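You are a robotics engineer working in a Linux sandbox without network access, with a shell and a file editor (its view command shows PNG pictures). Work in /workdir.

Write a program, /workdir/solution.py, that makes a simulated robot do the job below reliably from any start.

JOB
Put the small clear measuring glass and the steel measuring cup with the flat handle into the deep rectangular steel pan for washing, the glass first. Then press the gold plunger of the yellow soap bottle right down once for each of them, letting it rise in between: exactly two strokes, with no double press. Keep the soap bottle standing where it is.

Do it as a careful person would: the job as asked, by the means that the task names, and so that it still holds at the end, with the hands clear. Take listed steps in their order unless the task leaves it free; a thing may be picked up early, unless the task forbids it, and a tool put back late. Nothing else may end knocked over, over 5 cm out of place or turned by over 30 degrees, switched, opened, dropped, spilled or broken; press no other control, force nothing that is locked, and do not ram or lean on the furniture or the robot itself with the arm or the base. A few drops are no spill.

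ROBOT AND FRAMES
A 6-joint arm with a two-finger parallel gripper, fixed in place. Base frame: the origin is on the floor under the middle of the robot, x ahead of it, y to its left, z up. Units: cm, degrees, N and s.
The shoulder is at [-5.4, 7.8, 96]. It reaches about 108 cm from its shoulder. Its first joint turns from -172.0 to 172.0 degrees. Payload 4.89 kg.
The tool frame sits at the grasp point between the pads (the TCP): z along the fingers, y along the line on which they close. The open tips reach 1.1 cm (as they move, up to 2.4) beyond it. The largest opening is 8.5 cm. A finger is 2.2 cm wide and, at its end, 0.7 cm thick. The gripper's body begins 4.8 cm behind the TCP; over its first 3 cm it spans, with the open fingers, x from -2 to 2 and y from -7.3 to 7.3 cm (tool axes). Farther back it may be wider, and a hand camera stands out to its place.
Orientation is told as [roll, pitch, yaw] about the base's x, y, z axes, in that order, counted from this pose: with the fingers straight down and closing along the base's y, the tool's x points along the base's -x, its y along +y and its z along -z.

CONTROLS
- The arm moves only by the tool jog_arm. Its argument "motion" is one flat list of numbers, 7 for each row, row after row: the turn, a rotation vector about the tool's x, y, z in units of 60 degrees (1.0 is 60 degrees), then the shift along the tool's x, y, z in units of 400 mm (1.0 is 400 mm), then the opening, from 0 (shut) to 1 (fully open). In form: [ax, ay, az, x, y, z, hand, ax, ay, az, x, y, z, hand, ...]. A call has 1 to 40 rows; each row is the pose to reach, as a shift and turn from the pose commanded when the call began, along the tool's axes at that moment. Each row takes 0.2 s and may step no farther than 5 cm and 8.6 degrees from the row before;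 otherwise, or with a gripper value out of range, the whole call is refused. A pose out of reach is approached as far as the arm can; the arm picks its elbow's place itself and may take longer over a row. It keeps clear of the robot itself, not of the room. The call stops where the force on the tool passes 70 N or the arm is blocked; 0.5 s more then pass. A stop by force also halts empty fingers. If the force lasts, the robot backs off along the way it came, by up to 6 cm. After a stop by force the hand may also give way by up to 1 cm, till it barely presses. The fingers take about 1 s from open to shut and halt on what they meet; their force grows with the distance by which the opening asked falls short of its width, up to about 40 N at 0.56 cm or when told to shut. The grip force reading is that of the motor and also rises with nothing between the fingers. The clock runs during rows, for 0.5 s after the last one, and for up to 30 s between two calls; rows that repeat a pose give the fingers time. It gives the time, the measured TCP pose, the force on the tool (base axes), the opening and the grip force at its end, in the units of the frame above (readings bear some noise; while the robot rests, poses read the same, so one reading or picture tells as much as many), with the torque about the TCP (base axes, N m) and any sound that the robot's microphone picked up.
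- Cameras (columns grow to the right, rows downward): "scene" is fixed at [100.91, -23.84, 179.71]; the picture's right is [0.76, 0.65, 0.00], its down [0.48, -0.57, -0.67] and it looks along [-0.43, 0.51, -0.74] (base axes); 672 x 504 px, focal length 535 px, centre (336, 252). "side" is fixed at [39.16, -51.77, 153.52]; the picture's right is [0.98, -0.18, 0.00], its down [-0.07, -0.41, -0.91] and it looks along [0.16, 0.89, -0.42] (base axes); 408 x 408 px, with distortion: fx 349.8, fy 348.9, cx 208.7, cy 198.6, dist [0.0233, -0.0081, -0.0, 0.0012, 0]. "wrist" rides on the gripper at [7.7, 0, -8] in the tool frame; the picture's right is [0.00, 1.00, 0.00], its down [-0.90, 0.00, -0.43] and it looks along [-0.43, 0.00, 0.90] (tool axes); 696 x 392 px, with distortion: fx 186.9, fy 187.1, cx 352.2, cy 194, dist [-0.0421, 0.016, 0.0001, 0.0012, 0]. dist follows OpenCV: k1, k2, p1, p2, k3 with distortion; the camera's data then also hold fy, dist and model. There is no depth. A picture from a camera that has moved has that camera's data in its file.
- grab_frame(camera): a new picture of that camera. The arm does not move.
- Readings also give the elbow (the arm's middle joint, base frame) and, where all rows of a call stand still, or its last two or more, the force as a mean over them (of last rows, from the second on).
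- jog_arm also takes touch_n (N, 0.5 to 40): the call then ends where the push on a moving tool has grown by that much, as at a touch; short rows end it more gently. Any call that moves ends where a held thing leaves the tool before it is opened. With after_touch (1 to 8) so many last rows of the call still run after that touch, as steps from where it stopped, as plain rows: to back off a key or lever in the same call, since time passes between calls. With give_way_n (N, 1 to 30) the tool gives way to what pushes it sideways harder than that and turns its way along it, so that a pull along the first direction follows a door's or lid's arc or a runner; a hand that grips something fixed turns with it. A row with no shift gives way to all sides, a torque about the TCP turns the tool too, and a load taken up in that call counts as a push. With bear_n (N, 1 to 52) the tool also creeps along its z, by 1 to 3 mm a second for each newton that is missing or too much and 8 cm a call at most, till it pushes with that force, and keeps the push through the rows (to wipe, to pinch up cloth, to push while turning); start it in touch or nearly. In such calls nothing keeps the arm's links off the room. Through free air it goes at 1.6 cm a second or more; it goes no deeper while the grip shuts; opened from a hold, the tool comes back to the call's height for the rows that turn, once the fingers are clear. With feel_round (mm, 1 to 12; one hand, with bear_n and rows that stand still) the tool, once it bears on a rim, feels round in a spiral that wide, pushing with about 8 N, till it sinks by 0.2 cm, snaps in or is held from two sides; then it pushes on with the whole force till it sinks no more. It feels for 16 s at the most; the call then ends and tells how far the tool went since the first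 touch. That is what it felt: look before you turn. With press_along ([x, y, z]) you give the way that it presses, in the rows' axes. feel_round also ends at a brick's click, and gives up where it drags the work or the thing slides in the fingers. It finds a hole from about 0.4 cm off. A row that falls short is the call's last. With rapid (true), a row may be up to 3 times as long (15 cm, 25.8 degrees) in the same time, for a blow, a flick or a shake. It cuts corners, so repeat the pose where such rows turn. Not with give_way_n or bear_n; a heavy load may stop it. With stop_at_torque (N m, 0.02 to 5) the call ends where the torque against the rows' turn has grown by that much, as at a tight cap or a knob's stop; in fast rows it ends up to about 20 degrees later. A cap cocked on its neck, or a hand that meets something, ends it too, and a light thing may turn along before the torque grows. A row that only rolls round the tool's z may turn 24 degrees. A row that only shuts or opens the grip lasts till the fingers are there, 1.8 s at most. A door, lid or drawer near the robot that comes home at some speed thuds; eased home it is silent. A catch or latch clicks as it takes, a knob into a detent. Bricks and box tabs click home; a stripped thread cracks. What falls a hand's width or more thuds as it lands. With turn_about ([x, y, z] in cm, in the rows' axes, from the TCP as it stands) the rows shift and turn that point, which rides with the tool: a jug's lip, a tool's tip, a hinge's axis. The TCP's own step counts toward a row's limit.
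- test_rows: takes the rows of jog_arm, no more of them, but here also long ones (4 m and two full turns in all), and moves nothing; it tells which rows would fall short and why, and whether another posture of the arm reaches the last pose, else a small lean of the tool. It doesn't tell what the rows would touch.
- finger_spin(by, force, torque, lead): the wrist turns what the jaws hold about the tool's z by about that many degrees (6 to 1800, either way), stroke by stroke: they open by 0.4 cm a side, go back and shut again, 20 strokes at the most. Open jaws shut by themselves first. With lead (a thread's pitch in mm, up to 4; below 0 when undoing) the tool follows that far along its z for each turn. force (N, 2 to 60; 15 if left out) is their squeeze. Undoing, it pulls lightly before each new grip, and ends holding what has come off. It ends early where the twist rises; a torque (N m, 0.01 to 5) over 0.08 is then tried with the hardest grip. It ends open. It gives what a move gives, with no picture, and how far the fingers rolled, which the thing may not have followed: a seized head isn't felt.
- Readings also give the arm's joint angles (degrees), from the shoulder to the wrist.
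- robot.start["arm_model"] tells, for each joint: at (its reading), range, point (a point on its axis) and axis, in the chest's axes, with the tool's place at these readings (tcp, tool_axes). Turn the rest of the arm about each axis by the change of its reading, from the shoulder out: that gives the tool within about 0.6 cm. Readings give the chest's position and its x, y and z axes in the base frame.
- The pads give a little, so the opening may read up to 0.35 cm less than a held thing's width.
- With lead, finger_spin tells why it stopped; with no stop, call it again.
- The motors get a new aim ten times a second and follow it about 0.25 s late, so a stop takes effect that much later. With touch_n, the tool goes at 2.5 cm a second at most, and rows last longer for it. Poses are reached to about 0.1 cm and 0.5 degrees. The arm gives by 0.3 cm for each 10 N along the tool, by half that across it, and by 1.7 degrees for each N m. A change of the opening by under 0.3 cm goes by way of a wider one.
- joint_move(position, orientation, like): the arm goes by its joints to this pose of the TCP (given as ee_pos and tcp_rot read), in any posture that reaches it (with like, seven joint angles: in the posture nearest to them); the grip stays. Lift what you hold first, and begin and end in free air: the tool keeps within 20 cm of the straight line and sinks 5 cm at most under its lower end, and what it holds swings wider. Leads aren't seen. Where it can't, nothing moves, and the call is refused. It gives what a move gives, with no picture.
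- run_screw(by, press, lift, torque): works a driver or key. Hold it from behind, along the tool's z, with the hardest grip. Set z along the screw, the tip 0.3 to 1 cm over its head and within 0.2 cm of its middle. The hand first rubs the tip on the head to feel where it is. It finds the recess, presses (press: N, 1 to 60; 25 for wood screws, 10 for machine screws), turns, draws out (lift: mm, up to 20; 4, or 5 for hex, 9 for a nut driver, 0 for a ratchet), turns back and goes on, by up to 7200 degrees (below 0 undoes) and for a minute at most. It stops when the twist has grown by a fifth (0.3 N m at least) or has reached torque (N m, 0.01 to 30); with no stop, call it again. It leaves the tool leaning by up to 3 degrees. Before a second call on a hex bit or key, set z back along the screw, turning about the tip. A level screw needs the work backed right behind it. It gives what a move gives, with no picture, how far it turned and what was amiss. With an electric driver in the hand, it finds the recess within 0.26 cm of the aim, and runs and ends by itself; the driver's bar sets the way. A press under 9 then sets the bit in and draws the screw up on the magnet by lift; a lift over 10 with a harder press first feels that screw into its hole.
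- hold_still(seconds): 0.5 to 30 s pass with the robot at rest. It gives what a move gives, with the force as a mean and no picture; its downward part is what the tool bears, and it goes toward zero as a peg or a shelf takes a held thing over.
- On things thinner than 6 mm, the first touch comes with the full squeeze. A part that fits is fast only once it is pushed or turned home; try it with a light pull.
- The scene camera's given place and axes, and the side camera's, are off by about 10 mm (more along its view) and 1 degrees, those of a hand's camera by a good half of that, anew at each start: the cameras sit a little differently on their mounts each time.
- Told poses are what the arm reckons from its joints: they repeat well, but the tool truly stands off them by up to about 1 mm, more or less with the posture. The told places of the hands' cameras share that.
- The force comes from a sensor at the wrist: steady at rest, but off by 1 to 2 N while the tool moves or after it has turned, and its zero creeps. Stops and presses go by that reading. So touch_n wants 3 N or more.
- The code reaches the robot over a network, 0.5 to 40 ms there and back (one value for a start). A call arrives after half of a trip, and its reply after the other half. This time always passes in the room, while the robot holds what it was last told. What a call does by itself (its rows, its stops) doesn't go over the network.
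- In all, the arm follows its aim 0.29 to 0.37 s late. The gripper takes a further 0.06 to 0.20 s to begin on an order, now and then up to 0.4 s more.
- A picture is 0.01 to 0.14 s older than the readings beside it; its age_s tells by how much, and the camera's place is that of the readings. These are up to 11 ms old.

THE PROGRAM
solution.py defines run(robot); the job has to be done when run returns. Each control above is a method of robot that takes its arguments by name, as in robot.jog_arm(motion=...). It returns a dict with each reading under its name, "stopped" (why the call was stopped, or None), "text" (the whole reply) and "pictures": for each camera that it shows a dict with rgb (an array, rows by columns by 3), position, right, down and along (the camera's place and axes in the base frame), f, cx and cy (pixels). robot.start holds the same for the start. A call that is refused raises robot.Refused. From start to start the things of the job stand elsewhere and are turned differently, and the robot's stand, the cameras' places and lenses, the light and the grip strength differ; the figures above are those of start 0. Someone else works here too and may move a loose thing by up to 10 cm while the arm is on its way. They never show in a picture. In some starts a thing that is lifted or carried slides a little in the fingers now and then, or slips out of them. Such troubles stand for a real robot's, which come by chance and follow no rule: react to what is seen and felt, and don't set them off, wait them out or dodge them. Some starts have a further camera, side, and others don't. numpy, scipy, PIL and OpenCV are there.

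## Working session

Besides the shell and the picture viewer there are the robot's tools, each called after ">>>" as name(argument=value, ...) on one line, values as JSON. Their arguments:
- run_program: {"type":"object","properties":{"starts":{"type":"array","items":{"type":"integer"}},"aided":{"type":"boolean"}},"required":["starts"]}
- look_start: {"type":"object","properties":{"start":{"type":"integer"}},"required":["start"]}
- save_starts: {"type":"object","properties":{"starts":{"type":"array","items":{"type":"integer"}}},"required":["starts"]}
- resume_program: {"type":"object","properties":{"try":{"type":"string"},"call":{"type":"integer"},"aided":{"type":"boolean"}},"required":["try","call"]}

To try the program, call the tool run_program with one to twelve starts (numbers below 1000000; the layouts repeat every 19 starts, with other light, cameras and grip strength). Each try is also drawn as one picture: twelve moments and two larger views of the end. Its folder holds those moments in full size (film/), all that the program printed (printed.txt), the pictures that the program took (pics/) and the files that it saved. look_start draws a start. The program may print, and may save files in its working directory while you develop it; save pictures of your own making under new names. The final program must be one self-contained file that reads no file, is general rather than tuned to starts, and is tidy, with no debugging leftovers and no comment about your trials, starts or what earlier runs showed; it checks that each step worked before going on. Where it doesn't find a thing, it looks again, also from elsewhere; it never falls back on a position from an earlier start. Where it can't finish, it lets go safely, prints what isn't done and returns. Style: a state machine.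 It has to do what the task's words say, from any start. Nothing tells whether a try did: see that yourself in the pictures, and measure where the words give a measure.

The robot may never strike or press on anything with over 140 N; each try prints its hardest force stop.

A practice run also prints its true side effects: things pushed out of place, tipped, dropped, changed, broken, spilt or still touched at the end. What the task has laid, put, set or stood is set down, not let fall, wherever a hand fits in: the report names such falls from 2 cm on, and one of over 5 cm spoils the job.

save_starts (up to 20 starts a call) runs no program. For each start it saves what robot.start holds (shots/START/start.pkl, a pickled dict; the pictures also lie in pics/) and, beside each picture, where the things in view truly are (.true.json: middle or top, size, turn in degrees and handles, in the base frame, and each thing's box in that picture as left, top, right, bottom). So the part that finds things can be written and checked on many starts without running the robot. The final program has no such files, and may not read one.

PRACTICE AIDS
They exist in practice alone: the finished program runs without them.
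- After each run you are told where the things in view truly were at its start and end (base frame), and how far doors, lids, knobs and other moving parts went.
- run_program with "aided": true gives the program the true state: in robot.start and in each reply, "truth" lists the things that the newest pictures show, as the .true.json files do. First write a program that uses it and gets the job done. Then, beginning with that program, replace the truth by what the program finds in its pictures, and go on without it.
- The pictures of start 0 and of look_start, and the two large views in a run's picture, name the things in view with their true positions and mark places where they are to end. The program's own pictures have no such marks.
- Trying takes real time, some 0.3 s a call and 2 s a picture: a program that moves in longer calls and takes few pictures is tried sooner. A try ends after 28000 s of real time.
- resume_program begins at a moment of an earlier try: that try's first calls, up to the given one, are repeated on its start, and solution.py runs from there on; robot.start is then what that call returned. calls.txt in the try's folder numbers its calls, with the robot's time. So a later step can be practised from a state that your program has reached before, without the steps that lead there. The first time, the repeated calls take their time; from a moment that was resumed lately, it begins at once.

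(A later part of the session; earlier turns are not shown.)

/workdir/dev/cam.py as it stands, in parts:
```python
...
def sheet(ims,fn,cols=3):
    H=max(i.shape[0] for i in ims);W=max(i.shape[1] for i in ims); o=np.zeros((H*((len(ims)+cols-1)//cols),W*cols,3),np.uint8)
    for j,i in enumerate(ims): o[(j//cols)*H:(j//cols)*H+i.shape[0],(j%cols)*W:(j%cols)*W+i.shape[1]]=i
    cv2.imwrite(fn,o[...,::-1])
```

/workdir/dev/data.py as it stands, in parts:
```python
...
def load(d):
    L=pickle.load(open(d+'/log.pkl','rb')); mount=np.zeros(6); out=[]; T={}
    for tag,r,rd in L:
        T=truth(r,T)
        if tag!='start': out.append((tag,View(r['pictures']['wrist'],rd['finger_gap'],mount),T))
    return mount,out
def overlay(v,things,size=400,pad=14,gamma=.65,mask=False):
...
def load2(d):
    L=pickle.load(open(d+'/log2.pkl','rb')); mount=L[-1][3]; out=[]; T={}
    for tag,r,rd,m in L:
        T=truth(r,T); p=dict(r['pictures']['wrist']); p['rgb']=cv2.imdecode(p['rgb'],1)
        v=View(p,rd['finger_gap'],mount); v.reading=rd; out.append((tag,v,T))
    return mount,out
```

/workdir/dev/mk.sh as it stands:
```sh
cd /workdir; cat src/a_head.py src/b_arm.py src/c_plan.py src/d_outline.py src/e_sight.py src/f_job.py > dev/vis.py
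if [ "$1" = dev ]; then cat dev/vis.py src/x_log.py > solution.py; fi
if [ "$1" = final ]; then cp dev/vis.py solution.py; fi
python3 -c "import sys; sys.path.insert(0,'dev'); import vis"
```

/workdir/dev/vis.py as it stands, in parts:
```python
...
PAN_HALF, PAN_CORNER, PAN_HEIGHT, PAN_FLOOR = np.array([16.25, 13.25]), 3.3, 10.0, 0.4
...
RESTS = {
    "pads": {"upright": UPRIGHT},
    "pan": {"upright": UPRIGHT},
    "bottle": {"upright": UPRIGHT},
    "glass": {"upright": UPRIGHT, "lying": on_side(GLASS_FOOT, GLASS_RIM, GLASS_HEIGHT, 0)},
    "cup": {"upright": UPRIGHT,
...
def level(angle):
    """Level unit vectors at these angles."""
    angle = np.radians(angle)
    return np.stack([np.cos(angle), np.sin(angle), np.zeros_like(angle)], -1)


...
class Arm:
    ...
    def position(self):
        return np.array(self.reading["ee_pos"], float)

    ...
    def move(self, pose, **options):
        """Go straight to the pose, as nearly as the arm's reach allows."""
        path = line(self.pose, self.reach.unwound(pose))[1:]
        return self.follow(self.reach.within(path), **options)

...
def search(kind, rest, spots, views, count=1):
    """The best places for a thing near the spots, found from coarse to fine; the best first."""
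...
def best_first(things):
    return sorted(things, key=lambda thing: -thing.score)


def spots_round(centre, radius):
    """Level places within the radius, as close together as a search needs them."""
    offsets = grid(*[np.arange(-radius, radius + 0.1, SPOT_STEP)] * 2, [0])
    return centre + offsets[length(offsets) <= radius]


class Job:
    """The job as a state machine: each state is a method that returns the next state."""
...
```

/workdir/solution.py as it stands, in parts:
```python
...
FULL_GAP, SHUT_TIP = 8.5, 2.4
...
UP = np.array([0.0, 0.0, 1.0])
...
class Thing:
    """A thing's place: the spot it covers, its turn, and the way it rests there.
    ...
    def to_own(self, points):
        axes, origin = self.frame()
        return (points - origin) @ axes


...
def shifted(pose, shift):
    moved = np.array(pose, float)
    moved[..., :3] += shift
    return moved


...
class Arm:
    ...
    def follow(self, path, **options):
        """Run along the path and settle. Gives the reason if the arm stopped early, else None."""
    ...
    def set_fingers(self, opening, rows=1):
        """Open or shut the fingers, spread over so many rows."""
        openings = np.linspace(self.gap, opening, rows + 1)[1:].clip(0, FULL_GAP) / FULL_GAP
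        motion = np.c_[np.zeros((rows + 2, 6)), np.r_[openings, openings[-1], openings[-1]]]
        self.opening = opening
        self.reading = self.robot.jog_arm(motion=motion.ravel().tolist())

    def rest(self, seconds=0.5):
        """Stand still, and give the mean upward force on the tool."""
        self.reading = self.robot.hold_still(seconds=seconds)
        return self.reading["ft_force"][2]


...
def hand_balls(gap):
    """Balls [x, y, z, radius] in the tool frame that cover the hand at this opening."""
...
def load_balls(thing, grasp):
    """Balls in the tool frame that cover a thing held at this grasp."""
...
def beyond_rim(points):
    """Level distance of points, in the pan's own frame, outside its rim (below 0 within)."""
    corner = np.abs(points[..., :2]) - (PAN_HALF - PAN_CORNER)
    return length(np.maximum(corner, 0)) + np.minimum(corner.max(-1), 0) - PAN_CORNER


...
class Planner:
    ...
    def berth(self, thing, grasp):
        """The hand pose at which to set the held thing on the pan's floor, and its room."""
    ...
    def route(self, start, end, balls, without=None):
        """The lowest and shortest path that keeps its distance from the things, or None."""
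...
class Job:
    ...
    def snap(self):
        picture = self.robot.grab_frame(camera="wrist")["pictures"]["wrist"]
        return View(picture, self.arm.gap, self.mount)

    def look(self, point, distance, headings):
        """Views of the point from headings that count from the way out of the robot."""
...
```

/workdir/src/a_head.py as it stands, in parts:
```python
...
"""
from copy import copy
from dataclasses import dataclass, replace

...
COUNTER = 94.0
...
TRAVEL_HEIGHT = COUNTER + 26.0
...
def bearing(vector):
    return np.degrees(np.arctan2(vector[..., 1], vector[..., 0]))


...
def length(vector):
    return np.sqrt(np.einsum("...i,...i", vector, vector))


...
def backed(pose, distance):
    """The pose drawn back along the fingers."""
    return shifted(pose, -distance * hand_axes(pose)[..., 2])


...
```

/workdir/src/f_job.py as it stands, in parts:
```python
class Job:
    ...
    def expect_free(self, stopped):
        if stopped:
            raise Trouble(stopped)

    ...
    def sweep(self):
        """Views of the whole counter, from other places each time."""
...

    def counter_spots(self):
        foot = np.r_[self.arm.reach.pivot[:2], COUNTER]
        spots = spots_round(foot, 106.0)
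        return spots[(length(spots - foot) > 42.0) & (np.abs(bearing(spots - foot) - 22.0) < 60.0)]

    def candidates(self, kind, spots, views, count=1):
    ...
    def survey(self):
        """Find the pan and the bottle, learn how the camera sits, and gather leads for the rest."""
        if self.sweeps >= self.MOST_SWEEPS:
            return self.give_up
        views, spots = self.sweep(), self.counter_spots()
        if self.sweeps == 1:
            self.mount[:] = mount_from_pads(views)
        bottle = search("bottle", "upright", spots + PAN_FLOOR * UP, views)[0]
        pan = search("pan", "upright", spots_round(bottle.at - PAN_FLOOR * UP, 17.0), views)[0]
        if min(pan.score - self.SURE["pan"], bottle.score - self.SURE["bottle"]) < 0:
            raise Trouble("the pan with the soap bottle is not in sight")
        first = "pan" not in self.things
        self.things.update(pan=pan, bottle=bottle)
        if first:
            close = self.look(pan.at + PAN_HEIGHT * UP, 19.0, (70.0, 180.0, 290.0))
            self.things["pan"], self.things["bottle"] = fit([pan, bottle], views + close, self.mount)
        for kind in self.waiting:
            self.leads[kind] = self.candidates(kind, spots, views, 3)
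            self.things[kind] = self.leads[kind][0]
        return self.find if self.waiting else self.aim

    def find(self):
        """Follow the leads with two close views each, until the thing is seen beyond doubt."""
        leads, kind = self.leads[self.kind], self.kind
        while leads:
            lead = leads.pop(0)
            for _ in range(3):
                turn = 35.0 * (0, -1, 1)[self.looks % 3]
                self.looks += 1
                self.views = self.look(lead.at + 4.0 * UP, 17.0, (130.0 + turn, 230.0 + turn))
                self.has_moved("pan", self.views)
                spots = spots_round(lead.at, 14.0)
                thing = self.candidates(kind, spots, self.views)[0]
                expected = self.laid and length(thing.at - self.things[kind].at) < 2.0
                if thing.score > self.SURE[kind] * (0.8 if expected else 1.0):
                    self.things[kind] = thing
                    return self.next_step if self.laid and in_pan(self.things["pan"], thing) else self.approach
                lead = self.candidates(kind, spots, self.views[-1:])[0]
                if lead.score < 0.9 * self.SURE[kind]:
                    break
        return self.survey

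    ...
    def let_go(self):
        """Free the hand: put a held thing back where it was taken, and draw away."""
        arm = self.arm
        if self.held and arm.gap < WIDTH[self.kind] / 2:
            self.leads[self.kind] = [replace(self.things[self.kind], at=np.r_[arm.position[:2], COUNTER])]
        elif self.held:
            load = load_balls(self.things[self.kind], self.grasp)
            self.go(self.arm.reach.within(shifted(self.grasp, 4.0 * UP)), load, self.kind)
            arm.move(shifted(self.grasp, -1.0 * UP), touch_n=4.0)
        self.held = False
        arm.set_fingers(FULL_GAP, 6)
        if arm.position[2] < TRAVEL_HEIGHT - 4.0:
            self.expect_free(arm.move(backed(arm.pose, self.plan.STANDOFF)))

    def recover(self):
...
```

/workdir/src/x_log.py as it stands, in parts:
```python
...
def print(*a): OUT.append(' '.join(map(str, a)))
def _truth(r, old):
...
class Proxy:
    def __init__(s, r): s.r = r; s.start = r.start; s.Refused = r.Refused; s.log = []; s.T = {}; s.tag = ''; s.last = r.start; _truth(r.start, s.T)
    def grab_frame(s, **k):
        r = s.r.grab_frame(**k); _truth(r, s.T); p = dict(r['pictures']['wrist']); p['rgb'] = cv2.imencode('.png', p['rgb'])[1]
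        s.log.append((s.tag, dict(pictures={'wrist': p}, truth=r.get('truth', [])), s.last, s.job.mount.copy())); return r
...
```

View /workdir/pics/a.png

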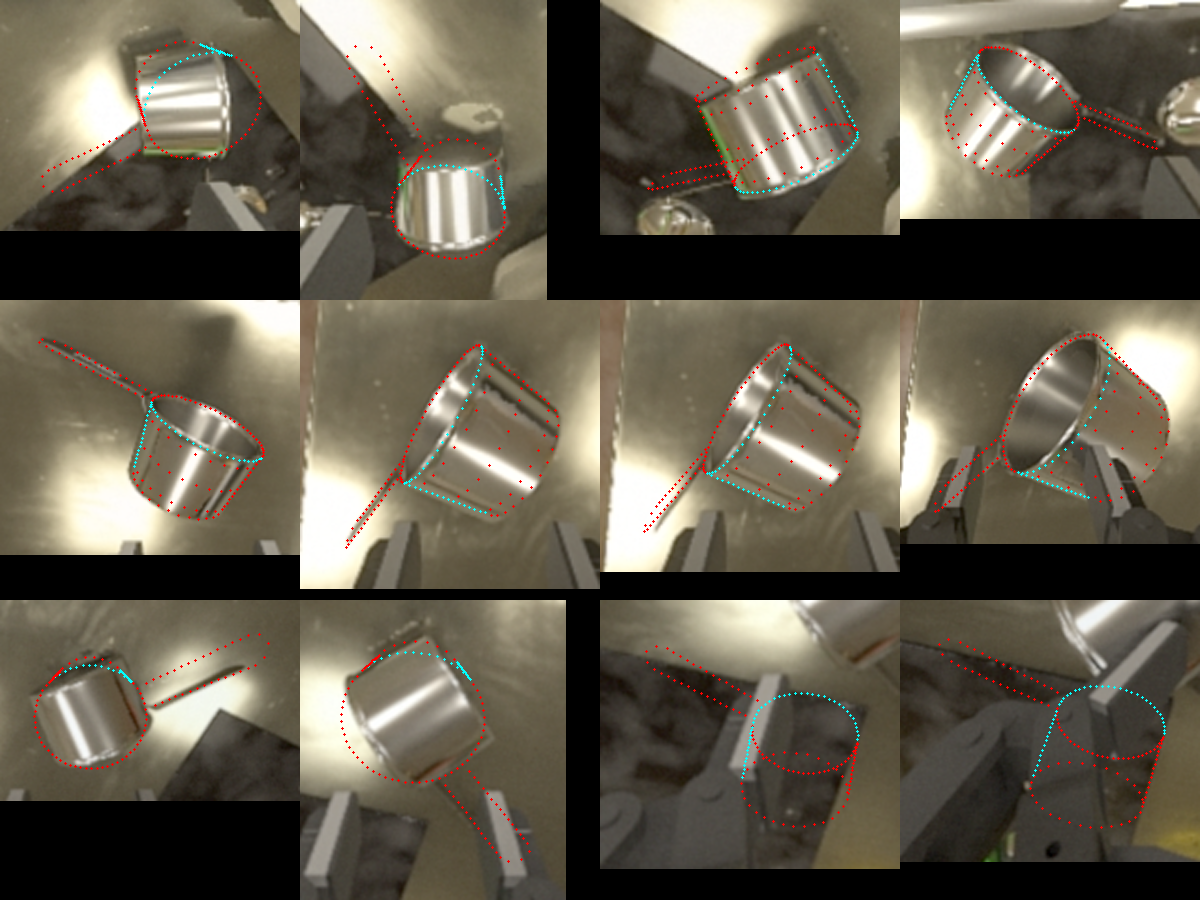

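```bash
cd /workdir && python3 - <<'E'
p='src/f_job.py'; s=open(p).read()
s=s.replace('''        if arm.position[2] < TRAVEL_HEIGHT - 4.0:
            self.expect_free(arm.move(backed(arm.pose, self.plan.STANDOFF)))
''','''        if arm.position[2] < TRAVEL_HEIGHT - 6.0:
            with suppress(Trouble):
                arm.move(backed(arm.pose, self.plan.STANDOFF))
''')
s=s.replace('''    def counter_spots(self):
        foot = np.r_[self.arm.reach.pivot[:2], COUNTER]
        spots = spots_round(foot, 106.0)
        return spots[(length(spots - foot) > 42.0) & (np.abs(bearing(spots - foot) - 22.0) < 60.0)]
''','''    def counter_spots(self, centre, radius):
        """Places round the centre that lie on the part of the counter in reach."""
        spots = spots_round(np.r_[centre[:2], COUNTER], radius)
        outward = (spots - self.arm.reach.pivot)[:, :2]
        return spots[(np.abs(length(outward) - 75.0) < 31.0) & (np.abs(bearing(outward) - 22.0) < 60.0)]
''')
s=s.replace("self.sweep(), self.counter_spots()","self.sweep(), self.counter_spots(self.arm.reach.pivot, 106.0)")
s=s.replace("spots = spots_round(lead.at, 14.0)","spots = self.counter_spots(lead.at, 14.0)")
open(p,'w').write(s)
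p='src/a_head.py'; s=open(p).read()
s=s.replace("from copy import copy\n","from contextlib import suppress\nfrom copy import copy\n")
open(p,'w').write(s)
E
sh dev/mk.sh dev
```

```text
(no output)
```

>>> run_program(starts=[38,45,46,47,48,57,76,95], aided=true)

```text
start 38: the program ran to its end; ended at 191 s after 85 calls; force stops 0; side effects: none; picture: runs/012_start38/film.png
truly, at the start (base frame, cm): measuring glass middle [81.5, 3.9, 98.2], turned -167.0 degrees; steel pan middle [58.2, 50.7, 99.0], turned -45.0 degrees; measuring cup middle [71.5, 25.7, 96.6], turned -38.0 degrees; soap pump middle [69.1, 47.2, 110.8], slid to -0.0 (shut 0.0, open 1.2)
truly, at the end (base frame, cm): measuring glass middle [57.4, 58.0, 98.6], turned -133.0 degrees; steel pan middle [58.2, 50.7, 99.0], turned -45.0 degrees; measuring cup middle [56.6, 48.3, 97.0], turned 144.0 degrees; soap pump middle [69.1, 47.2, 110.8], slid to -0.0 (shut 0.0, open 1.2); soap bottle middle [69.9, 47.5, 101.3], turned -45.0 degrees; butter dish middle [98.7, 59.2, 96.8], turned -45.0 degrees; front right hob knob middle [99.5, 38.5, 95.6], turned to 0.0 degrees (shut 0.0, open 240.0); front left hob knob middle [105.3, 44.0, 95.6], turned to 0.0 degrees (shut 0.0, open 240.0)
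truly, parts that move: soap pump slides from 0 (shut) to 12 (open) mm: -0 at the start, -0 to 12 on the way, -0 at the end; front right hob knob turns from 0 (shut) to 240 (open) degrees: 0 at the start, 0 to 0 on the way, 0 at the end; front left hob knob turns from 0 (shut) to 240 (open) degrees: 0 at the start, 0 to 0 on the way, 0 at the end
su fi ap gr ca lo fi ne fi ap gr ca lo fi ne ai pr pr wi re | Done.

start 45: the program ran to its end; ended at 192 s after 85 calls; force stops 0; side effects: none; picture: runs/012_start45/film.png
truly, at the start (base frame, cm): measuring glass middle [78.8, 12.3, 98.2], turned 94.0 degrees; steel pan middle [68.4, 47.6, 99.0], turned -45.0 degrees; measuring cup middle [89.7, 29.4, 96.6], turned 45.0 degrees; soap pump middle [79.3, 44.2, 110.8], slid to -0.0 (shut 0.0, open 1.2)
truly, at the end (base frame, cm): measuring glass middle [64.3, 54.0, 98.6], turned 134.0 degrees; steel pan middle [68.4, 47.6, 99.0], turned -45.0 degrees; measuring cup middle [68.4, 49.2, 97.0], turned 61.0 degrees; soap pump middle [79.2, 44.2, 110.8], slid to -0.0 (shut 0.0, open 1.2); soap bottle middle [80.0, 44.4, 101.3], turned -45.0 degrees; front right hob knob middle [103.1, 42.0, 95.6], turned to 0.0 degrees (shut 0.0, open 240.0); butter dish middle [102.2, 62.8, 96.8], turned -45.0 degrees; front left hob knob middle [108.8, 47.6, 95.6], turned to 0.0 degrees (shut 0.0, open 240.0)
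truly, parts that move: soap pump slides from 0 (shut) to 12 (open) mm: -0 at the start, -0 to 12 on the way, -0 at the end; front right hob knob turns from 0 (shut) to 240 (open) degrees: 0 at the start, 0 to 0 on the way, 0 at the end; front left hob knob turns from 0 (shut) to 240 (open) degrees: 0 at the start, 0 to 0 on the way, 0 at the end; rear left hob knob turns from 0 (shut) to 240 (open) degrees: 0 at the start, 0 to 0 on the way, 0 at the end
su fi ap gr ca lo fi ne fi ap gr ca lo fi ne ai pr pr wi re | Done.

start 46: the program ran to its end; ended at 182 s after 82 calls; force stops 0; side effects: none; picture: runs/012_start46/film.png
truly, at the start (base frame, cm): measuring glass middle [96.4, 11.9, 98.2], turned -140.0 degrees; steel pan middle [48.5, 48.5, 99.0], turned -45.0 degrees; measuring cup middle [65.8, 18.8, 96.6], turned -101.0 degrees; soap pump middle [59.4, 45.1, 110.8], slid to -0.0 (shut 0.0, open 1.2)
truly, at the end (base frame, cm): measuring glass middle [46.4, 57.1, 98.6], turned -81.0 degrees; steel pan middle [48.5, 48.5, 99.0], turned -45.0 degrees; measuring cup middle [47.8, 42.5, 97.0], turned -70.0 degrees; soap pump middle [59.4, 45.1, 110.8], slid to -0.0 (shut 0.0, open 1.2); soap bottle middle [60.2, 45.3, 101.3], turned -45.0 degrees; butter dish middle [95.1, 55.7, 96.8], turned -45.0 degrees; front right hob knob middle [96.0, 35.0, 95.6], turned to 0.0 degrees (shut 0.0, open 240.0)
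truly, parts that move: soap pump slides from 0 (shut) to 12 (open) mm: -0 at the start, -0 to 12 on the way, -0 at the end; front right hob knob turns from 0 (shut) to 240 (open) degrees: 0 at the start, 0 to 0 on the way, 0 at the end; front left hob knob turns from 0 (shut) to 240 (open) degrees: 0 at the start, 0 to 0 on the way, 0 at the end; rear left hob knob turns from 0 (shut) to 240 (open) degrees: 0 at the start, 0 to 0 on the way, 0 at the end; utensil drawer slides from 0 (shut) to 340 (open) mm: 0 at the start, 0 to 0 on the way, 0 at the end; kitchen scale tare button slides from 0 (shut) to 2 (open) mm: -0 at the start, -0 to -0 on the way, -0 at the end
su fi ap gr ca lo fi ne fi ap gr ca lo fi ne ai pr pr wi re | Done.

start 47: the program ran to its end; ended at 213 s after 90 calls; force stops 0; side effects: none; picture: runs/012_start47/film.png
truly, at the start (base frame, cm): measuring glass middle [90.9, 16.6, 98.2], turned -38.0 degrees; steel pan middle [60.3, 55.7, 99.0], turned -45.0 degrees; measuring cup middle [77.5, 32.9, 96.6], turned -66.0 degrees; soap pump middle [71.2, 52.2, 110.8], slid to -0.0 (shut 0.0, open 1.2)
truly, at the end (base frame, cm): measuring glass middle [58.2, 62.1, 98.6], turned 2.0 degrees; steel pan middle [60.3, 55.7, 99.0], turned -45.0 degrees; measuring cup middle [61.4, 56.0, 97.0], turned 58.0 degrees; soap pump middle [71.2, 52.2, 110.8], slid to -0.0 (shut 0.0, open 1.2); soap bottle middle [72.0, 52.5, 101.3], turned -45.0 degrees; butter dish middle [102.2, 62.8, 96.8], turned -45.0 degrees; front right hob knob middle [103.1, 42.0, 95.6], turned to 0.0 degrees (shut 0.0, open 240.0)
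truly, parts that move: soap pump slides from 0 (shut) to 12 (open) mm: -0 at the start, -0 to 12 on the way, -0 at the end; front right hob knob turns from 0 (shut) to 240 (open) degrees: 0 at the start, 0 to 0 on the way, 0 at the end; front left hob knob turns from 0 (shut) to 240 (open) degrees: 0 at the start, 0 to 0 on the way, 0 at the end; utensil drawer slides from 0 (shut) to 340 (open) mm: 0 at the start, 0 to 0 on the way, 0 at the end; kitchen scale tare button slides from 0 (shut) to 2 (open) mm: -0 at the start, -0 to -0 on the way, -0 at the end
su fi ap gr ca lo fi ne fi ap fi ap gr ca lo fi ne ai pr pr wi re | Done.

start 48: the program ran to its end; ended at 181 s after 80 calls; force stops 0; side effects: none; picture: runs/012_start48/film.png
truly, at the start (base frame, cm): measuring glass middle [87.2, -2.8, 98.2], turned -104.0 degrees; steel pan middle [68.6, 40.3, 99.0], turned -45.0 degrees; measuring cup middle [90.0, 22.1, 96.6], turned 45.0 degrees; soap pump middle [79.5, 36.8, 110.8], slid to -0.0 (shut 0.0, open 1.2)
truly, at the end (base frame, cm): measuring glass middle [66.2, 48.0, 98.6], turned -131.0 degrees; steel pan middle [68.6, 40.3, 99.0], turned -45.0 degrees; measuring cup middle [70.4, 36.0, 97.0], turned -50.0 degrees; soap pump middle [79.5, 36.8, 110.8], slid to -0.0 (shut 0.0, open 1.2); soap bottle middle [80.2, 37.1, 101.3], turned -45.0 degrees; front right hob knob middle [103.1, 34.9, 95.6], turned to 0.0 degrees (shut 0.0, open 240.0); butter dish middle [102.2, 55.7, 96.8], turned -45.0 degrees; front left hob knob middle [108.8, 40.5, 95.6], turned to 0.0 degrees (shut 0.0, open 240.0)
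truly, parts that move: soap pump slides from 0 (shut) to 12 (open) mm: -0 at the start, -0 to 12 on the way, -0 at the end; front right hob knob turns from 0 (shut) to 240 (open) degrees: 0 at the start, 0 to 0 on the way, 0 at the end; front left hob knob turns from 0 (shut) to 240 (open) degrees: 0 at the start, 0 to 0 on the way, 0 at the end; rear left hob knob turns from 0 (shut) to 240 (open) degrees: 0 at the start, 0 to 0 on the way, 0 at the end
su fi ap gr ca lo fi ne fi ap gr ca lo fi ne ai pr pr wi re | Done.

start 57: the program ran to its end; ended at 182 s after 82 calls; force stops 0; side effects: none; picture: runs/012_start57/film.png
truly, at the start (base frame, cm): measuring glass middle [81.5, 3.9, 98.2], turned -167.0 degrees; steel pan middle [58.3, 50.6, 99.0], turned -45.0 degrees; measuring cup middle [71.5, 25.7, 96.6], turned -38.0 degrees; soap pump middle [69.2, 47.2, 110.8], slid to -0.0 (shut 0.0, open 1.2)
truly, at the end (base frame, cm): measuring glass middle [55.1, 57.9, 98.6], turned 163.0 degrees; steel pan middle [58.3, 50.6, 99.0], turned -45.0 degrees; measuring cup middle [58.3, 46.8, 97.0], turned -41.0 degrees; soap pump middle [69.2, 47.2, 110.8], slid to -0.0 (shut 0.0, open 1.2); soap bottle middle [69.9, 47.4, 101.3], turned -45.0 degrees; front right hob knob middle [99.5, 38.5, 95.6], turned to 0.0 degrees (shut 0.0, open 240.0); butter dish middle [98.7, 59.2, 96.8], turned -45.0 degrees; front left hob knob middle [105.3, 44.0, 95.6], turned to 0.0 degrees (shut 0.0, open 240.0)
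truly, parts that move: soap pump slides from 0 (shut) to 12 (open) mm: -0 at the start, -0 to 12 on the way, -0 at the end; front right hob knob turns from 0 (shut) to 240 (open) degrees: 0 at the start, 0 to 0 on the way, 0 at the end; utensil drawer slides from 0 (shut) to 340 (open) mm: 0 at the start, 0 to 0 on the way, 0 at the end; front left hob knob turns from 0 (shut) to 240 (open) degrees: 0 at the start, 0 to 0 on the way, 0 at the end
su fi ap gr ca lo fi ne fi ap gr ca lo fi ne ai pr pr wi re | Done.

start 76: the program ran to its end; ended at 189 s after 85 calls; force stops 0; side effects: none; picture: runs/012_start76/film.png
truly, at the start (base frame, cm): measuring glass middle [81.5, 3.9, 98.2], turned -167.0 degrees; steel pan middle [58.2, 50.7, 99.0], turned -45.0 degrees; measuring cup middle [71.5, 25.7, 96.6], turned -38.0 degrees; soap pump middle [69.1, 47.2, 110.8], slid to -0.0 (shut 0.0, open 1.2)
truly, at the end (base frame, cm): measuring glass middle [57.2, 58.1, 98.6], turned -137.0 degrees; steel pan middle [58.2, 50.7, 99.0], turned -45.0 degrees; measuring cup middle [55.6, 49.7, 97.0], turned 129.0 degrees; soap pump middle [69.1, 47.2, 110.8], slid to -0.0 (shut 0.0, open 1.2); soap bottle middle [69.9, 47.5, 101.3], turned -45.0 degrees; butter dish middle [98.7, 59.2, 96.8], turned -45.0 degrees; front right hob knob middle [99.5, 38.5, 95.6], turned to 0.0 degrees (shut 0.0, open 240.0); front left hob knob middle [105.3, 44.0, 95.6], turned to 0.0 degrees (shut 0.0, open 240.0)
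truly, parts that move: soap pump slides from 0 (shut) to 12 (open) mm: -0 at the start, -0 to 12 on the way, -0 at the end; front right hob knob turns from 0 (shut) to 240 (open) degrees: 0 at the start, 0 to 0 on the way, 0 at the end; utensil drawer slides from 0 (shut) to 340 (open) mm: 0 at the start, 0 to 0 on the way, 0 at the end; front left hob knob turns from 0 (shut) to 240 (open) degrees: 0 at the start, 0 to 0 on the way, 0 at the end
su fi ap gr ca lo fi ne fi ap gr ca lo fi ne ai pr pr wi re | Done.

start 95: the program ran to its end; ended at 188 s after 81 calls; force stops 0; side effects: none; picture: runs/012_start95/film.png
truly, at the start (base frame, cm): measuring glass middle [81.5, 3.9, 98.2], turned -167.0 degrees; steel pan middle [58.2, 50.7, 99.0], turned -45.0 degrees; measuring cup middle [71.5, 25.7, 96.6], turned -38.0 degrees; soap pump middle [69.1, 47.2, 110.8], slid to -0.0 (shut 0.0, open 1.2)
truly, at the end (base frame, cm): measuring glass middle [57.3, 58.1, 98.6], turned -137.0 degrees; steel pan middle [58.2, 50.7, 99.0], turned -45.0 degrees; measuring cup middle [55.4, 49.7, 97.0], turned 130.0 degrees; soap pump middle [69.1, 47.2, 110.8], slid to -0.0 (shut 0.0, open 1.2); soap bottle middle [69.9, 47.5, 101.3], turned -45.0 degrees; butter dish middle [98.7, 59.2, 96.8], turned -45.0 degrees; front right hob knob middle [99.5, 38.5, 95.6], turned to 0.0 degrees (shut 0.0, open 240.0); front left hob knob middle [105.3, 44.0, 95.6], turned to 0.0 degrees (shut 0.0, open 240.0)
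truly, parts that move: soap pump slides from 0 (shut) to 12 (open) mm: -0 at the start, -0 to 12 on the way, -0 at the end; front right hob knob turns from 0 (shut) to 240 (open) degrees: 0 at the start, 0 to 0 on the way, 0 at the end; utensil drawer slides from 0 (shut) to 340 (open) mm: 0 at the start, 0 to 0 on the way, 0 at the end; front left hob knob turns from 0 (shut) to 240 (open) degrees: 0 at the start, 0 to 0 on the way, 0 at the end
su fi ap gr ca lo fi ne fi ap gr ca lo fi ne ai pr pr wi re | Done.
```

```bash
cd /workdir && cat > src/z_col.py <<'E'


def SABOTAGE(j, px):
    rng = np.random.default_rng(int(px.start['pictures']['wrist']['rgb'].sum()) % 99991)
    a = j.arm
    def sab():
        th = j.things[j.kind]; load = load_balls(th, j.grasp)
        b = j.plan.berth(th, j.grasp)[0]
        path = j.plan.route(a.pose, shifted(b, 13.5 * UP), np.vstack([hand_balls(a.gap), load]), j.kind)
        fine = np.vstack([np.linspace(p, q, 5)[1:] for p, q in zip(path, path[1:])])
        off = rng.uniform(-3.2, 1.8); d = beyond_rim(j.things['pan'].to_own(fine[:, :3]))
        i = np.argmax((d < off) & (fine[:, 2] > fine[-1, 2] - 1))
        a.follow(np.vstack([path[:max(1, i // 4)], fine[i]]))
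        a.set_fingers(FULL_GAP); a.rest(2)
        a.move(shifted(a.pose, 8 * UP)); j.snap(); px.r.grab_frame(camera='scene')
        for n in range(3):
            T = [t for t in px.lastT if t['name'] == 'measuring ' + j.kind][0]
            c = np.array(T['centre']); 
            if c[2] < 90: break
            if n == 0: builtins.print(j.kind, 'off %.1f' % off, 'at', c, 'rim %.1f' % beyond_rim(j.things['pan'].to_own(c)), 'tilt', T['tilt'], T['foot_top_z'], end='; ')
            px.tag = 'col' + j.kind; turn = 35.0 * (0, -1, 1)[n]
            j.look(np.r_[c[:2] + rng.uniform(-3, 3, 2), COUNTER + 4], 17.0, (130.0 + turn, 230.0 + turn))
        j.things[j.kind] = Thing(j.kind, np.r_[c[:2], COUNTER]); j.held = False
        j.waiting.pop(0); j.tried = []; j.handled = False
        if j.waiting: return j.find
        px.tag = 'colsweep'; j.sweep()
        return j.report
    sab.__name__ = 'carry'; j.carry = sab
E
python3 - <<'E'
p='/workdir/src/x_log.py'; s=open(p).read()
s=s.replace('''        r = s.r.grab_frame(**k); _truth(r, s.T); p''','''        r = s.r.grab_frame(**k); _truth(r, s.T); s.TT.update({t['name']: t for t in r.get('truth', [])}); s.lastT = list(s.TT.values()); p''')
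s=s.replace("s.T = {}; s.tag","s.T = {}; s.TT = {}; s.tag")
open(p,'w').write(s)
E
sh dev/mk.sh dev; cat src/z_col.py >> solution.py
```

```text
(no output)
```

>>> run_program(starts=[0,1,3,5,8,9,12,16], aided=true)

```text
start 0: the program ran to its end; ended at 190 s after 87 calls; force stops 0; side effects: measuring cup was dropped, not set down; measuring cup was let fall 12 cm into its place; picture: runs/013_start0/film.png
truly, at the start (base frame, cm): measuring glass middle [81.5, 3.9, 98.2], turned -167.0 degrees; steel pan middle [58.2, 50.7, 99.0], turned -45.0 degrees; measuring cup middle [71.5, 25.7, 96.6], turned -38.0 degrees; soap pump middle [69.1, 47.2, 110.8], slid to -0.0 (shut 0.0, open 1.2)
truly, at the end (base frame, cm): measuring glass middle [52.3, 32.3, 96.3], turned -27.0 degrees; steel pan middle [58.2, 50.7, 99.0], turned -45.0 degrees; measuring cup middle [72.5, 27.6, 96.6], turned -121.0 degrees; soap pump middle [69.1, 47.2, 110.8], slid to -0.0 (shut 0.0, open 1.2); ramekin middle [49.7, 80.3, 96.3], turned -45.0 degrees; soap bottle middle [69.9, 47.5, 101.3], turned -45.0 degrees
truly, parts that move: soap pump slides from 0 (shut) to 12 (open) mm: -0 at the start, -0 to -0 on the way, -0 at the end; front right hob knob turns from 0 (shut) to 240 (open) degrees: 0 at the start, 0 to 0 on the way, 0 at the end; front left hob knob turns from 0 (shut) to 240 (open) degrees: 0 at the start, 0 to 0 on the way, 0 at the end; kitchen scale tare button slides from 0 (shut) to 2 (open) mm: -0 at the start, -0 to -0 on the way, -0 at the end
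glass off 0.1 at [61.  29.3 96.4] rim 1.8 tilt 83 [92.4, 100.4]; cup off 1.2 at [72.5 27.6 96.6] rim 10.0 tilt 0 [94.0, 99.2]; su fi ap fi ap gr fi ap gr re | Not done: 0 of the 2 soap strokes are made

start 1: the program ran to its end; ended at 178 s after 81 calls; force stops 0; side effects: measuring glass was let fall 4 cm into its place; measuring cup was let fall 4 cm into its place; picture: runs/013_start1/film.png
truly, at the start (base frame, cm): measuring glass middle [59.0, 21.9, 98.2], turned -150.0 degrees; steel pan middle [55.6, 55.6, 99.0], turned -45.0 degrees; measuring cup middle [72.5, 27.9, 96.6], turned -45.0 degrees; soap pump middle [66.5, 52.1, 110.8], slid to -0.0 (shut 0.0, open 1.2)
truly, at the end (base frame, cm): measuring glass middle [52.1, 36.7, 96.3], turned 162.0 degrees; steel pan middle [55.6, 55.6, 99.0], turned -45.0 degrees; measuring cup middle [61.9, 36.1, 106.6], turned -47.0 degrees; soap pump middle [66.5, 52.1, 110.8], slid to -0.0 (shut 0.0, open 1.2)
truly, parts that move: soap pump slides from 0 (shut) to 12 (open) mm: -0 at the start, -0 to -0 on the way, -0 at the end; front right hob knob turns from 0 (shut) to 240 (open) degrees: 0 at the start, 0 to 0 on the way, 0 at the end; front left hob knob turns from 0 (shut) to 240 (open) degrees: 0 at the start, 0 to 0 on the way, 0 at the end; kitchen scale tare button slides from 0 (shut) to 2 (open) mm: -0 at the start, -0 to -0 on the way, -0 at the end
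glass off -1.4 at [ 56.4  37.7 108.2] rim -1.4 tilt 0 [104.0, 112.3]; cup off -1.4 at [ 61.9  36.1 106.6] rim 2.0 tilt 0 [104.0, 109.2]; su fi ap gr fi ap gr re | Not done: 0 of the 2 soap strokes are made

start 3: the program ran to its end; ended at 204 s after 94 calls; force stops 0; side effects: measuring cup was dropped, not set down; measuring cup was let fall 12 cm into its place; picture: runs/013_start3/film.png
truly, at the start (base frame, cm): measuring glass middle [99.2, 8.2, 98.2], turned -110.0 degrees; steel pan middle [53.9, 46.8, 99.0], turned -45.0 degrees; measuring cup middle [78.9, 27.1, 96.6], turned -4.0 degrees; soap pump middle [64.8, 43.4, 110.8], slid to -0.0 (shut 0.0, open 1.2)
truly, at the end (base frame, cm): measuring glass middle [73.8, 49.2, 96.3], turned -14.0 degrees; steel pan middle [53.9, 46.8, 99.0], turned -45.0 degrees; measuring cup middle [64.6, 25.5, 96.6], turned -30.0 degrees; soap pump middle [64.8, 43.4, 110.8], slid to -0.0 (shut 0.0, open 1.2)
truly, parts that move: soap pump slides from 0 (shut) to 12 (open) mm: -0 at the start, -0 to -0 on the way, -0 at the end; front right hob knob turns from 0 (shut) to 240 (open) degrees: 0 at the start, 0 to 0 on the way, 0 at the end; front left hob knob turns from 0 (shut) to 240 (open) degrees: 0 at the start, 0 to 0 on the way, 0 at the end; rear left hob knob turns from 0 (shut) to 240 (open) degrees: 0 at the start, 0 to 0 on the way, 0 at the end
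glass off 0.9 at [73.8 49.2 96.3] rim 2.5 tilt 83 [91.9, 100.8]; cup off 1.1 at [64.6 25.5 96.6] rim 6.4 tilt 0 [94.0, 99.2]; su fi ap re fi ap gr fi ap gr re | Setback in approach: the glass is not where it was Not done: 0 of the 2 soap strokes are made

start 5: the program ran to its end; ended at 176 s after 80 calls; force stops 0; side effects: measuring glass was dropped, not set down; measuring cup was dropped, not set down; measuring glass was let fall 19 cm into its place; measuring cup was let fall 17 cm into its place; picture: runs/013_start5/film.png
truly, at the start (base frame, cm): measuring glass middle [96.7, 23.5, 98.2], turned -31.0 degrees; steel pan middle [64.9, 51.1, 99.0], turned -45.0 degrees; measuring cup middle [86.3, 32.8, 96.6], turned 45.0 degrees; soap pump middle [75.8, 47.6, 110.8], slid to -0.0 (shut 0.0, open 1.2)
truly, at the end (base frame, cm): measuring glass middle [62.4, 43.1, 96.8], turned -161.0 degrees; steel pan middle [64.9, 51.1, 99.0], turned -45.0 degrees; measuring cup middle [69.0, 30.0, 96.6], turned 54.0 degrees; soap pump middle [75.8, 47.6, 110.8], slid to -0.0 (shut 0.0, open 1.2)
truly, parts that move: soap pump slides from 0 (shut) to 12 (open) mm: -0 at the start, -0 to -0 on the way, -0 at the end; front right hob knob turns from 0 (shut) to 240 (open) degrees: 0 at the start, 0 to 0 on the way, 0 at the end; front left hob knob turns from 0 (shut) to 240 (open) degrees: 0 at the start, 0 to 0 on the way, 0 at the end; rear left hob knob turns from 0 (shut) to 240 (open) degrees: 0 at the start, 0 to 0 on the way, 0 at the end; kitchen scale tare button slides from 0 (shut) to 2 (open) mm: -0 at the start, -0 to -0 on the way, -0 at the end
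glass off -1.9 at [62.4 43.1 96.8] rim -5.9 tilt 83 [92.5, 101.1]; cup off -1.5 at [69.  30.  96.6] rim 2.0 tilt 0 [94.0, 99.2]; su fi ap gr fi ap gr re | Not done: 0 of the 2 soap strokes are made

start 8: the program ran to its end; ended at 171 s after 73 calls; force stops 0; side effects: measuring cup on the floor; picture: runs/013_start8/film.png
truly, at the start (base frame, cm): measuring glass middle [96.4, 11.9, 98.2], turned -140.0 degrees; steel pan middle [48.5, 48.5, 99.0], turned -45.0 degrees; measuring cup middle [65.8, 18.8, 96.6], turned -101.0 degrees; soap pump middle [59.4, 45.1, 110.8], slid to -0.0 (shut 0.0, open 1.2)
truly, at the end (base frame, cm): measuring glass middle [80.5, 66.9, 96.4], turned -64.0 degrees; steel pan middle [48.5, 48.5, 99.0], turned -45.0 degrees; measuring cup middle [59.6, 10.3, 2.6], turned 98.0 degrees; soap pump middle [59.4, 45.1, 110.8], slid to -0.0 (shut 0.0, open 1.2)
truly, parts that move: soap pump slides from 0 (shut) to 12 (open) mm: -0 at the start, -0 to -0 on the way, -0 at the end; front right hob knob turns from 0 (shut) to 240 (open) degrees: 0 at the start, 0 to 0 on the way, 0 at the end; front left hob knob turns from 0 (shut) to 240 (open) degrees: 0 at the start, 0 to 0 on the way, 0 at the end; rear left hob knob turns from 0 (shut) to 240 (open) degrees: 0 at the start, 0 to 0 on the way, 0 at the end; rear right hob knob turns from 0 (shut) to 240 (open) degrees: 0 at the start, 0 to 0 on the way, 0 at the end; kitchen scale tare button slides from 0 (shut) to 2 (open) mm: -0 at the start, -0 to -0 on the way, -0 at the end
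glass off -2.8 at [80.5 66.9 96.4] rim 22.4 tilt 83 [92.0, 100.8]; su fi ap gr fi ap gr re | Not done: 0 of the 2 soap strokes are made

start 9: the program ran to its end; ended at 181 s after 81 calls; force stops 0; side effects: measuring glass was dropped, not set down; measuring cup was dropped, not set down; measuring glass was let fall 15 cm into its place; measuring cup was let fall 5 cm into its place; picture: runs/013_start9/film.png
truly, at the start (base frame, cm): measuring glass middle [90.9, 16.5, 98.2], turned -38.0 degrees; steel pan middle [60.3, 55.6, 99.0], turned -45.0 degrees; measuring cup middle [77.5, 32.9, 96.6], turned -66.0 degrees; soap pump middle [71.2, 52.2, 110.8], slid to -0.0 (shut 0.0, open 1.2)
truly, at the end (base frame, cm): measuring glass middle [63.8, 31.1, 96.4], turned -1.0 degrees; steel pan middle [60.3, 55.6, 99.0], turned -45.0 degrees; measuring cup middle [61.6, 43.3, 101.5], turned -84.0 degrees; soap pump middle [71.2, 52.2, 110.8], slid to -0.0 (shut 0.0, open 1.2)
truly, parts that move: soap pump slides from 0 (shut) to 12 (open) mm: -0 at the start, -0 to -0 on the way, -0 at the end; front right hob knob turns from 0 (shut) to 240 (open) degrees: 0 at the start, 0 to 0 on the way, 0 at the end; front left hob knob turns from 0 (shut) to 240 (open) degrees: 0 at the start, 0 to 0 on the way, 0 at the end
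glass off 0.8 at [63.8 31.1 96.4] rim 5.2 tilt 83 [92.7, 100.0]; cup off -2.5 at [ 61.6  43.3 101.5] rim -5.4 tilt 86 [92.4, 110.5]; su fi ap gr fi ap gr re | Not done: 0 of the 2 soap strokes are made

start 12: the program ran to its end; ended at 166 s after 80 calls; force stops 0; side effects: measuring glass was dropped, not set down; measuring cup was dropped, not set down; measuring glass was let fall 10 cm into its place; measuring cup was let fall 9 cm into its place; picture: runs/013_start12/film.png
truly, at the start (base frame, cm): measuring glass middle [94.2, 22.9, 98.2], turned -97.0 degrees; steel pan middle [54.6, 47.6, 99.0], turned -45.0 degrees; measuring cup middle [70.9, 25.6, 96.6], turned 156.0 degrees; soap pump middle [65.5, 44.2, 110.8], slid to -0.0 (shut 0.0, open 1.2)
truly, at the end (base frame, cm): measuring glass middle [87.6, 28.5, 96.4], turned -137.0 degrees; steel pan middle [54.6, 47.6, 99.0], turned -45.0 degrees; measuring cup middle [69.4, 34.7, 96.6], turned 44.0 degrees; soap pump middle [65.5, 44.2, 110.8], slid to -0.0 (shut 0.0, open 1.2)
truly, parts that move: soap pump slides from 0 (shut) to 12 (open) mm: -0 at the start, -0 to -0 on the way, -0 at the end; front right hob knob turns from 0 (shut) to 240 (open) degrees: 0 at the start, 0 to 0 on the way, 0 at the end; front left hob knob turns from 0 (shut) to 240 (open) degrees: 0 at the start, 0 to 0 on the way, 0 at the end; rear left hob knob turns from 0 (shut) to 240 (open) degrees: 0 at the start, 0 to 0 on the way, 0 at the end; kitchen scale tare button slides from 0 (shut) to 2 (open) mm: -0 at the start, -0 to -0 on the way, -0 at the end
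glass off -1.9 at [87.6 28.5 96.4] rim 20.5 tilt 83 [92.0, 100.7]; cup off -0.3 at [69.4 34.7 96.6] rim 3.2 tilt 0 [94.0, 99.2]; su fi ap gr fi ap gr re | Not done: 0 of the 2 soap strokes are made

start 16: the program ran to its end; ended at 179 s after 81 calls; force stops 0; side effects: measuring glass was dropped, not set down; measuring cup was dropped, not set down; measuring glass was let fall 10 cm into its place; measuring cup was let fall 18 cm into its place; picture: runs/013_start16/film.png
truly, at the start (base frame, cm): measuring glass middle [80.9, 6.1, 98.2], turned -1.0 degrees; steel pan middle [67.9, 41.0, 99.0], turned -45.0 degrees; measuring cup middle [89.2, 22.8, 96.6], turned 45.0 degrees; soap pump middle [78.8, 37.6, 110.8], slid to -0.0 (shut 0.0, open 1.2)
truly, at the end (base frame, cm): measuring glass middle [62.5, 23.9, 96.3], turned 116.0 degrees; steel pan middle [67.9, 41.0, 99.0], turned -45.0 degrees; measuring cup middle [71.7, 34.6, 96.4], turned 90.0 degrees; soap pump middle [78.8, 37.6, 110.8], slid to -0.0 (shut 0.0, open 1.2)
truly, parts that move: soap pump slides from 0 (shut) to 12 (open) mm: -0 at the start, -0 to -0 on the way, -0 at the end; front right hob knob turns from 0 (shut) to 240 (open) degrees: 0 at the start, 0 to 0 on the way, 0 at the end; front left hob knob turns from 0 (shut) to 240 (open) degrees: 0 at the start, 0 to 0 on the way, 0 at the end; rear left hob knob turns from 0 (shut) to 240 (open) degrees: 0 at the start, 0 to 0 on the way, 0 at the end
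glass off -1.9 at [ 69.2  24.  108.2] rim -2.3 tilt 0 [104.0, 112.3]; cup off -2.2 at [71.7 34.6 96.4] rim -9.1 tilt 24 [90.4, 102.4]; su fi ap gr fi ap gr re | Not done: 0 of the 2 soap strokes are made
```

```bash
cd /workdir && cat > dev/t11.py <<'E'
from data import *
np.set_printoptions(suppress=True,precision=1)
kind=sys.argv[1]; ims=[]
for d in sorted(glob.glob('runs/013_*')):
    m,V=load2(d); L=pickle.load(open(d+'/log2.pkl','rb'))
    idx=[i for i,(t,v,T) in enumerate(V) if t=='col'+kind]
    job=Job.__new__(Job); job.things={'pan':V[8][2]['pan']}; job.handled=True; job.waiting=[kind]
    for a,b in zip(idx[::2],idx[1::2]):
        tt=[t for t in L[b][1]['truth'] if t['name']=='measuring '+kind]
        if not tt: continue
        c=np.array(tt[0]['centre']); vs=[V[a][1],V[b][1]]
        spots=spots_round(np.r_[c[:2],COUNTER],14); rim=beyond_rim(job.things['pan'].to_own(spots)); spots[:,2]+=PAN_FLOOR*(rim<0); spots=spots[(rim>0)|(rim<-3.4)]
        res=best_first([t for r in RESTS[kind] for t in search(kind,r,spots,vs,2)])
        print(d[5:],a,'z%.1f tilt %d'%(c[2],tt[0]['tilt']),'|',*[f'{t.rest[:7]} e{length((t.at+(4.35*level(t.yaw) if kind=="cup" and t.rest=="upright" else 0)-c)[:2]):.1f} {t.score:.2f};' for t in res[:4]])
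        if a==idx[0]:
            for v in vs: ims.append(overlay(v,res[:1],300,35))
sheet(ims,'pics/a.png',4)
E
python3 dev/t11.py glass
```

```text
013_start0 15 z96.4 tilt 83 | lying e0.2 0.46; lying e3.3 0.25; upright e3.2 0.24; upright e5.9 0.18;
013_start0 17 z96.4 tilt 83 | lying e0.2 0.34; lying e2.9 0.32; upright e6.0 0.24; upright e2.4 0.23;
013_start0 19 z96.4 tilt 83 | lying e0.2 0.44; lying e14.4 0.30; upright e6.0 0.23; upright e0.2 0.22;
013_start1 12 z108.2 tilt 0 | lying e9.1 0.18; lying e13.3 0.17; upright e9.5 0.15; upright e12.4 0.13;
013_start1 14 z108.2 tilt 0 | lying e14.4 0.24; upright e6.4 0.19; lying e10.1 0.18; upright e12.9 0.14;
013_start1 16 z108.2 tilt 0 | upright e13.1 0.31; lying e14.3 0.22; upright e8.7 0.20; lying e5.4 0.18;
013_start12 12 z96.4 tilt 83 | lying e0.1 0.46; lying e14.1 0.25; upright e10.0 0.18; upright e4.2 0.16;
013_start12 14 z96.4 tilt 83 | lying e0.1 0.55; lying e13.4 0.23; upright e4.6 0.15; upright e3.9 0.12;
013_start12 16 z96.4 tilt 83 | lying e0.2 0.33; lying e13.7 0.24; upright e12.3 0.17; upright e3.2 0.17;
013_start16 12 z108.2 tilt 0 | lying e12.4 0.23; lying e5.3 0.22; upright e1.3 0.21; upright e6.4 0.19;
013_start16 14 z108.2 tilt 0 | lying e13.5 0.28; lying e11.6 0.23; upright e13.4 0.19; upright e14.5 0.18;
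013_start16 16 z108.2 tilt 0 | lying e7.1 0.25; lying e11.6 0.23; upright e6.1 0.16; upright e14.7 0.16;
013_start3 17 z96.3 tilt 83 | lying e0.1 0.23; lying e3.8 0.22; upright e5.8 0.18; upright e16.4 0.15;
013_start3 19 z96.3 tilt 83 | lying e7.6 0.24; lying e3.0 0.23; upright e9.3 0.18; upright e12.0 0.13;
013_start3 21 z96.3 tilt 83 | lying e0.1 0.40; lying e4.4 0.24; upright e8.8 0.17; upright e2.3 0.13;
013_start5 12 z96.8 tilt 83 | lying e0.0 0.74; lying e2.7 0.31; upright e0.6 0.23; upright e2.0 0.23;
013_start5 14 z96.8 tilt 83 | lying e0.1 0.75; lying e2.7 0.37; upright e3.1 0.32; upright e1.7 0.23;
013_start5 16 z96.8 tilt 83 | lying e0.0 0.73; lying e2.5 0.32; upright e8.7 0.19; upright e1.3 0.17;
013_start8 12 z96.4 tilt 83 | lying e1.2 0.34; upright e3.0 0.27; lying e10.3 0.24; upright e12.7 0.12;
013_start8 14 z96.4 tilt 83 | lying e0.0 0.33; lying e1.7 0.21; upright e2.5 0.15; upright e14.6 0.15;
013_start8 16 z96.4 tilt 83 | lying e0.2 0.40; lying e2.7 0.25; upright e0.7 0.20; upright e6.7 0.16;
013_start9 12 z96.4 tilt 83 | lying e0.2 0.55; lying e2.1 0.31; upright e3.0 0.29; upright e1.5 0.22;
013_start9 14 z96.4 tilt 83 | lying e0.1 0.42; lying e2.1 0.30; upright e2.0 0.23; upright e10.6 0.16;
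013_start9 16 z96.4 tilt 83 | lying e0.2 0.53; lying e3.0 0.25; upright e10.3 0.23; upright e1.9 0.15;
```

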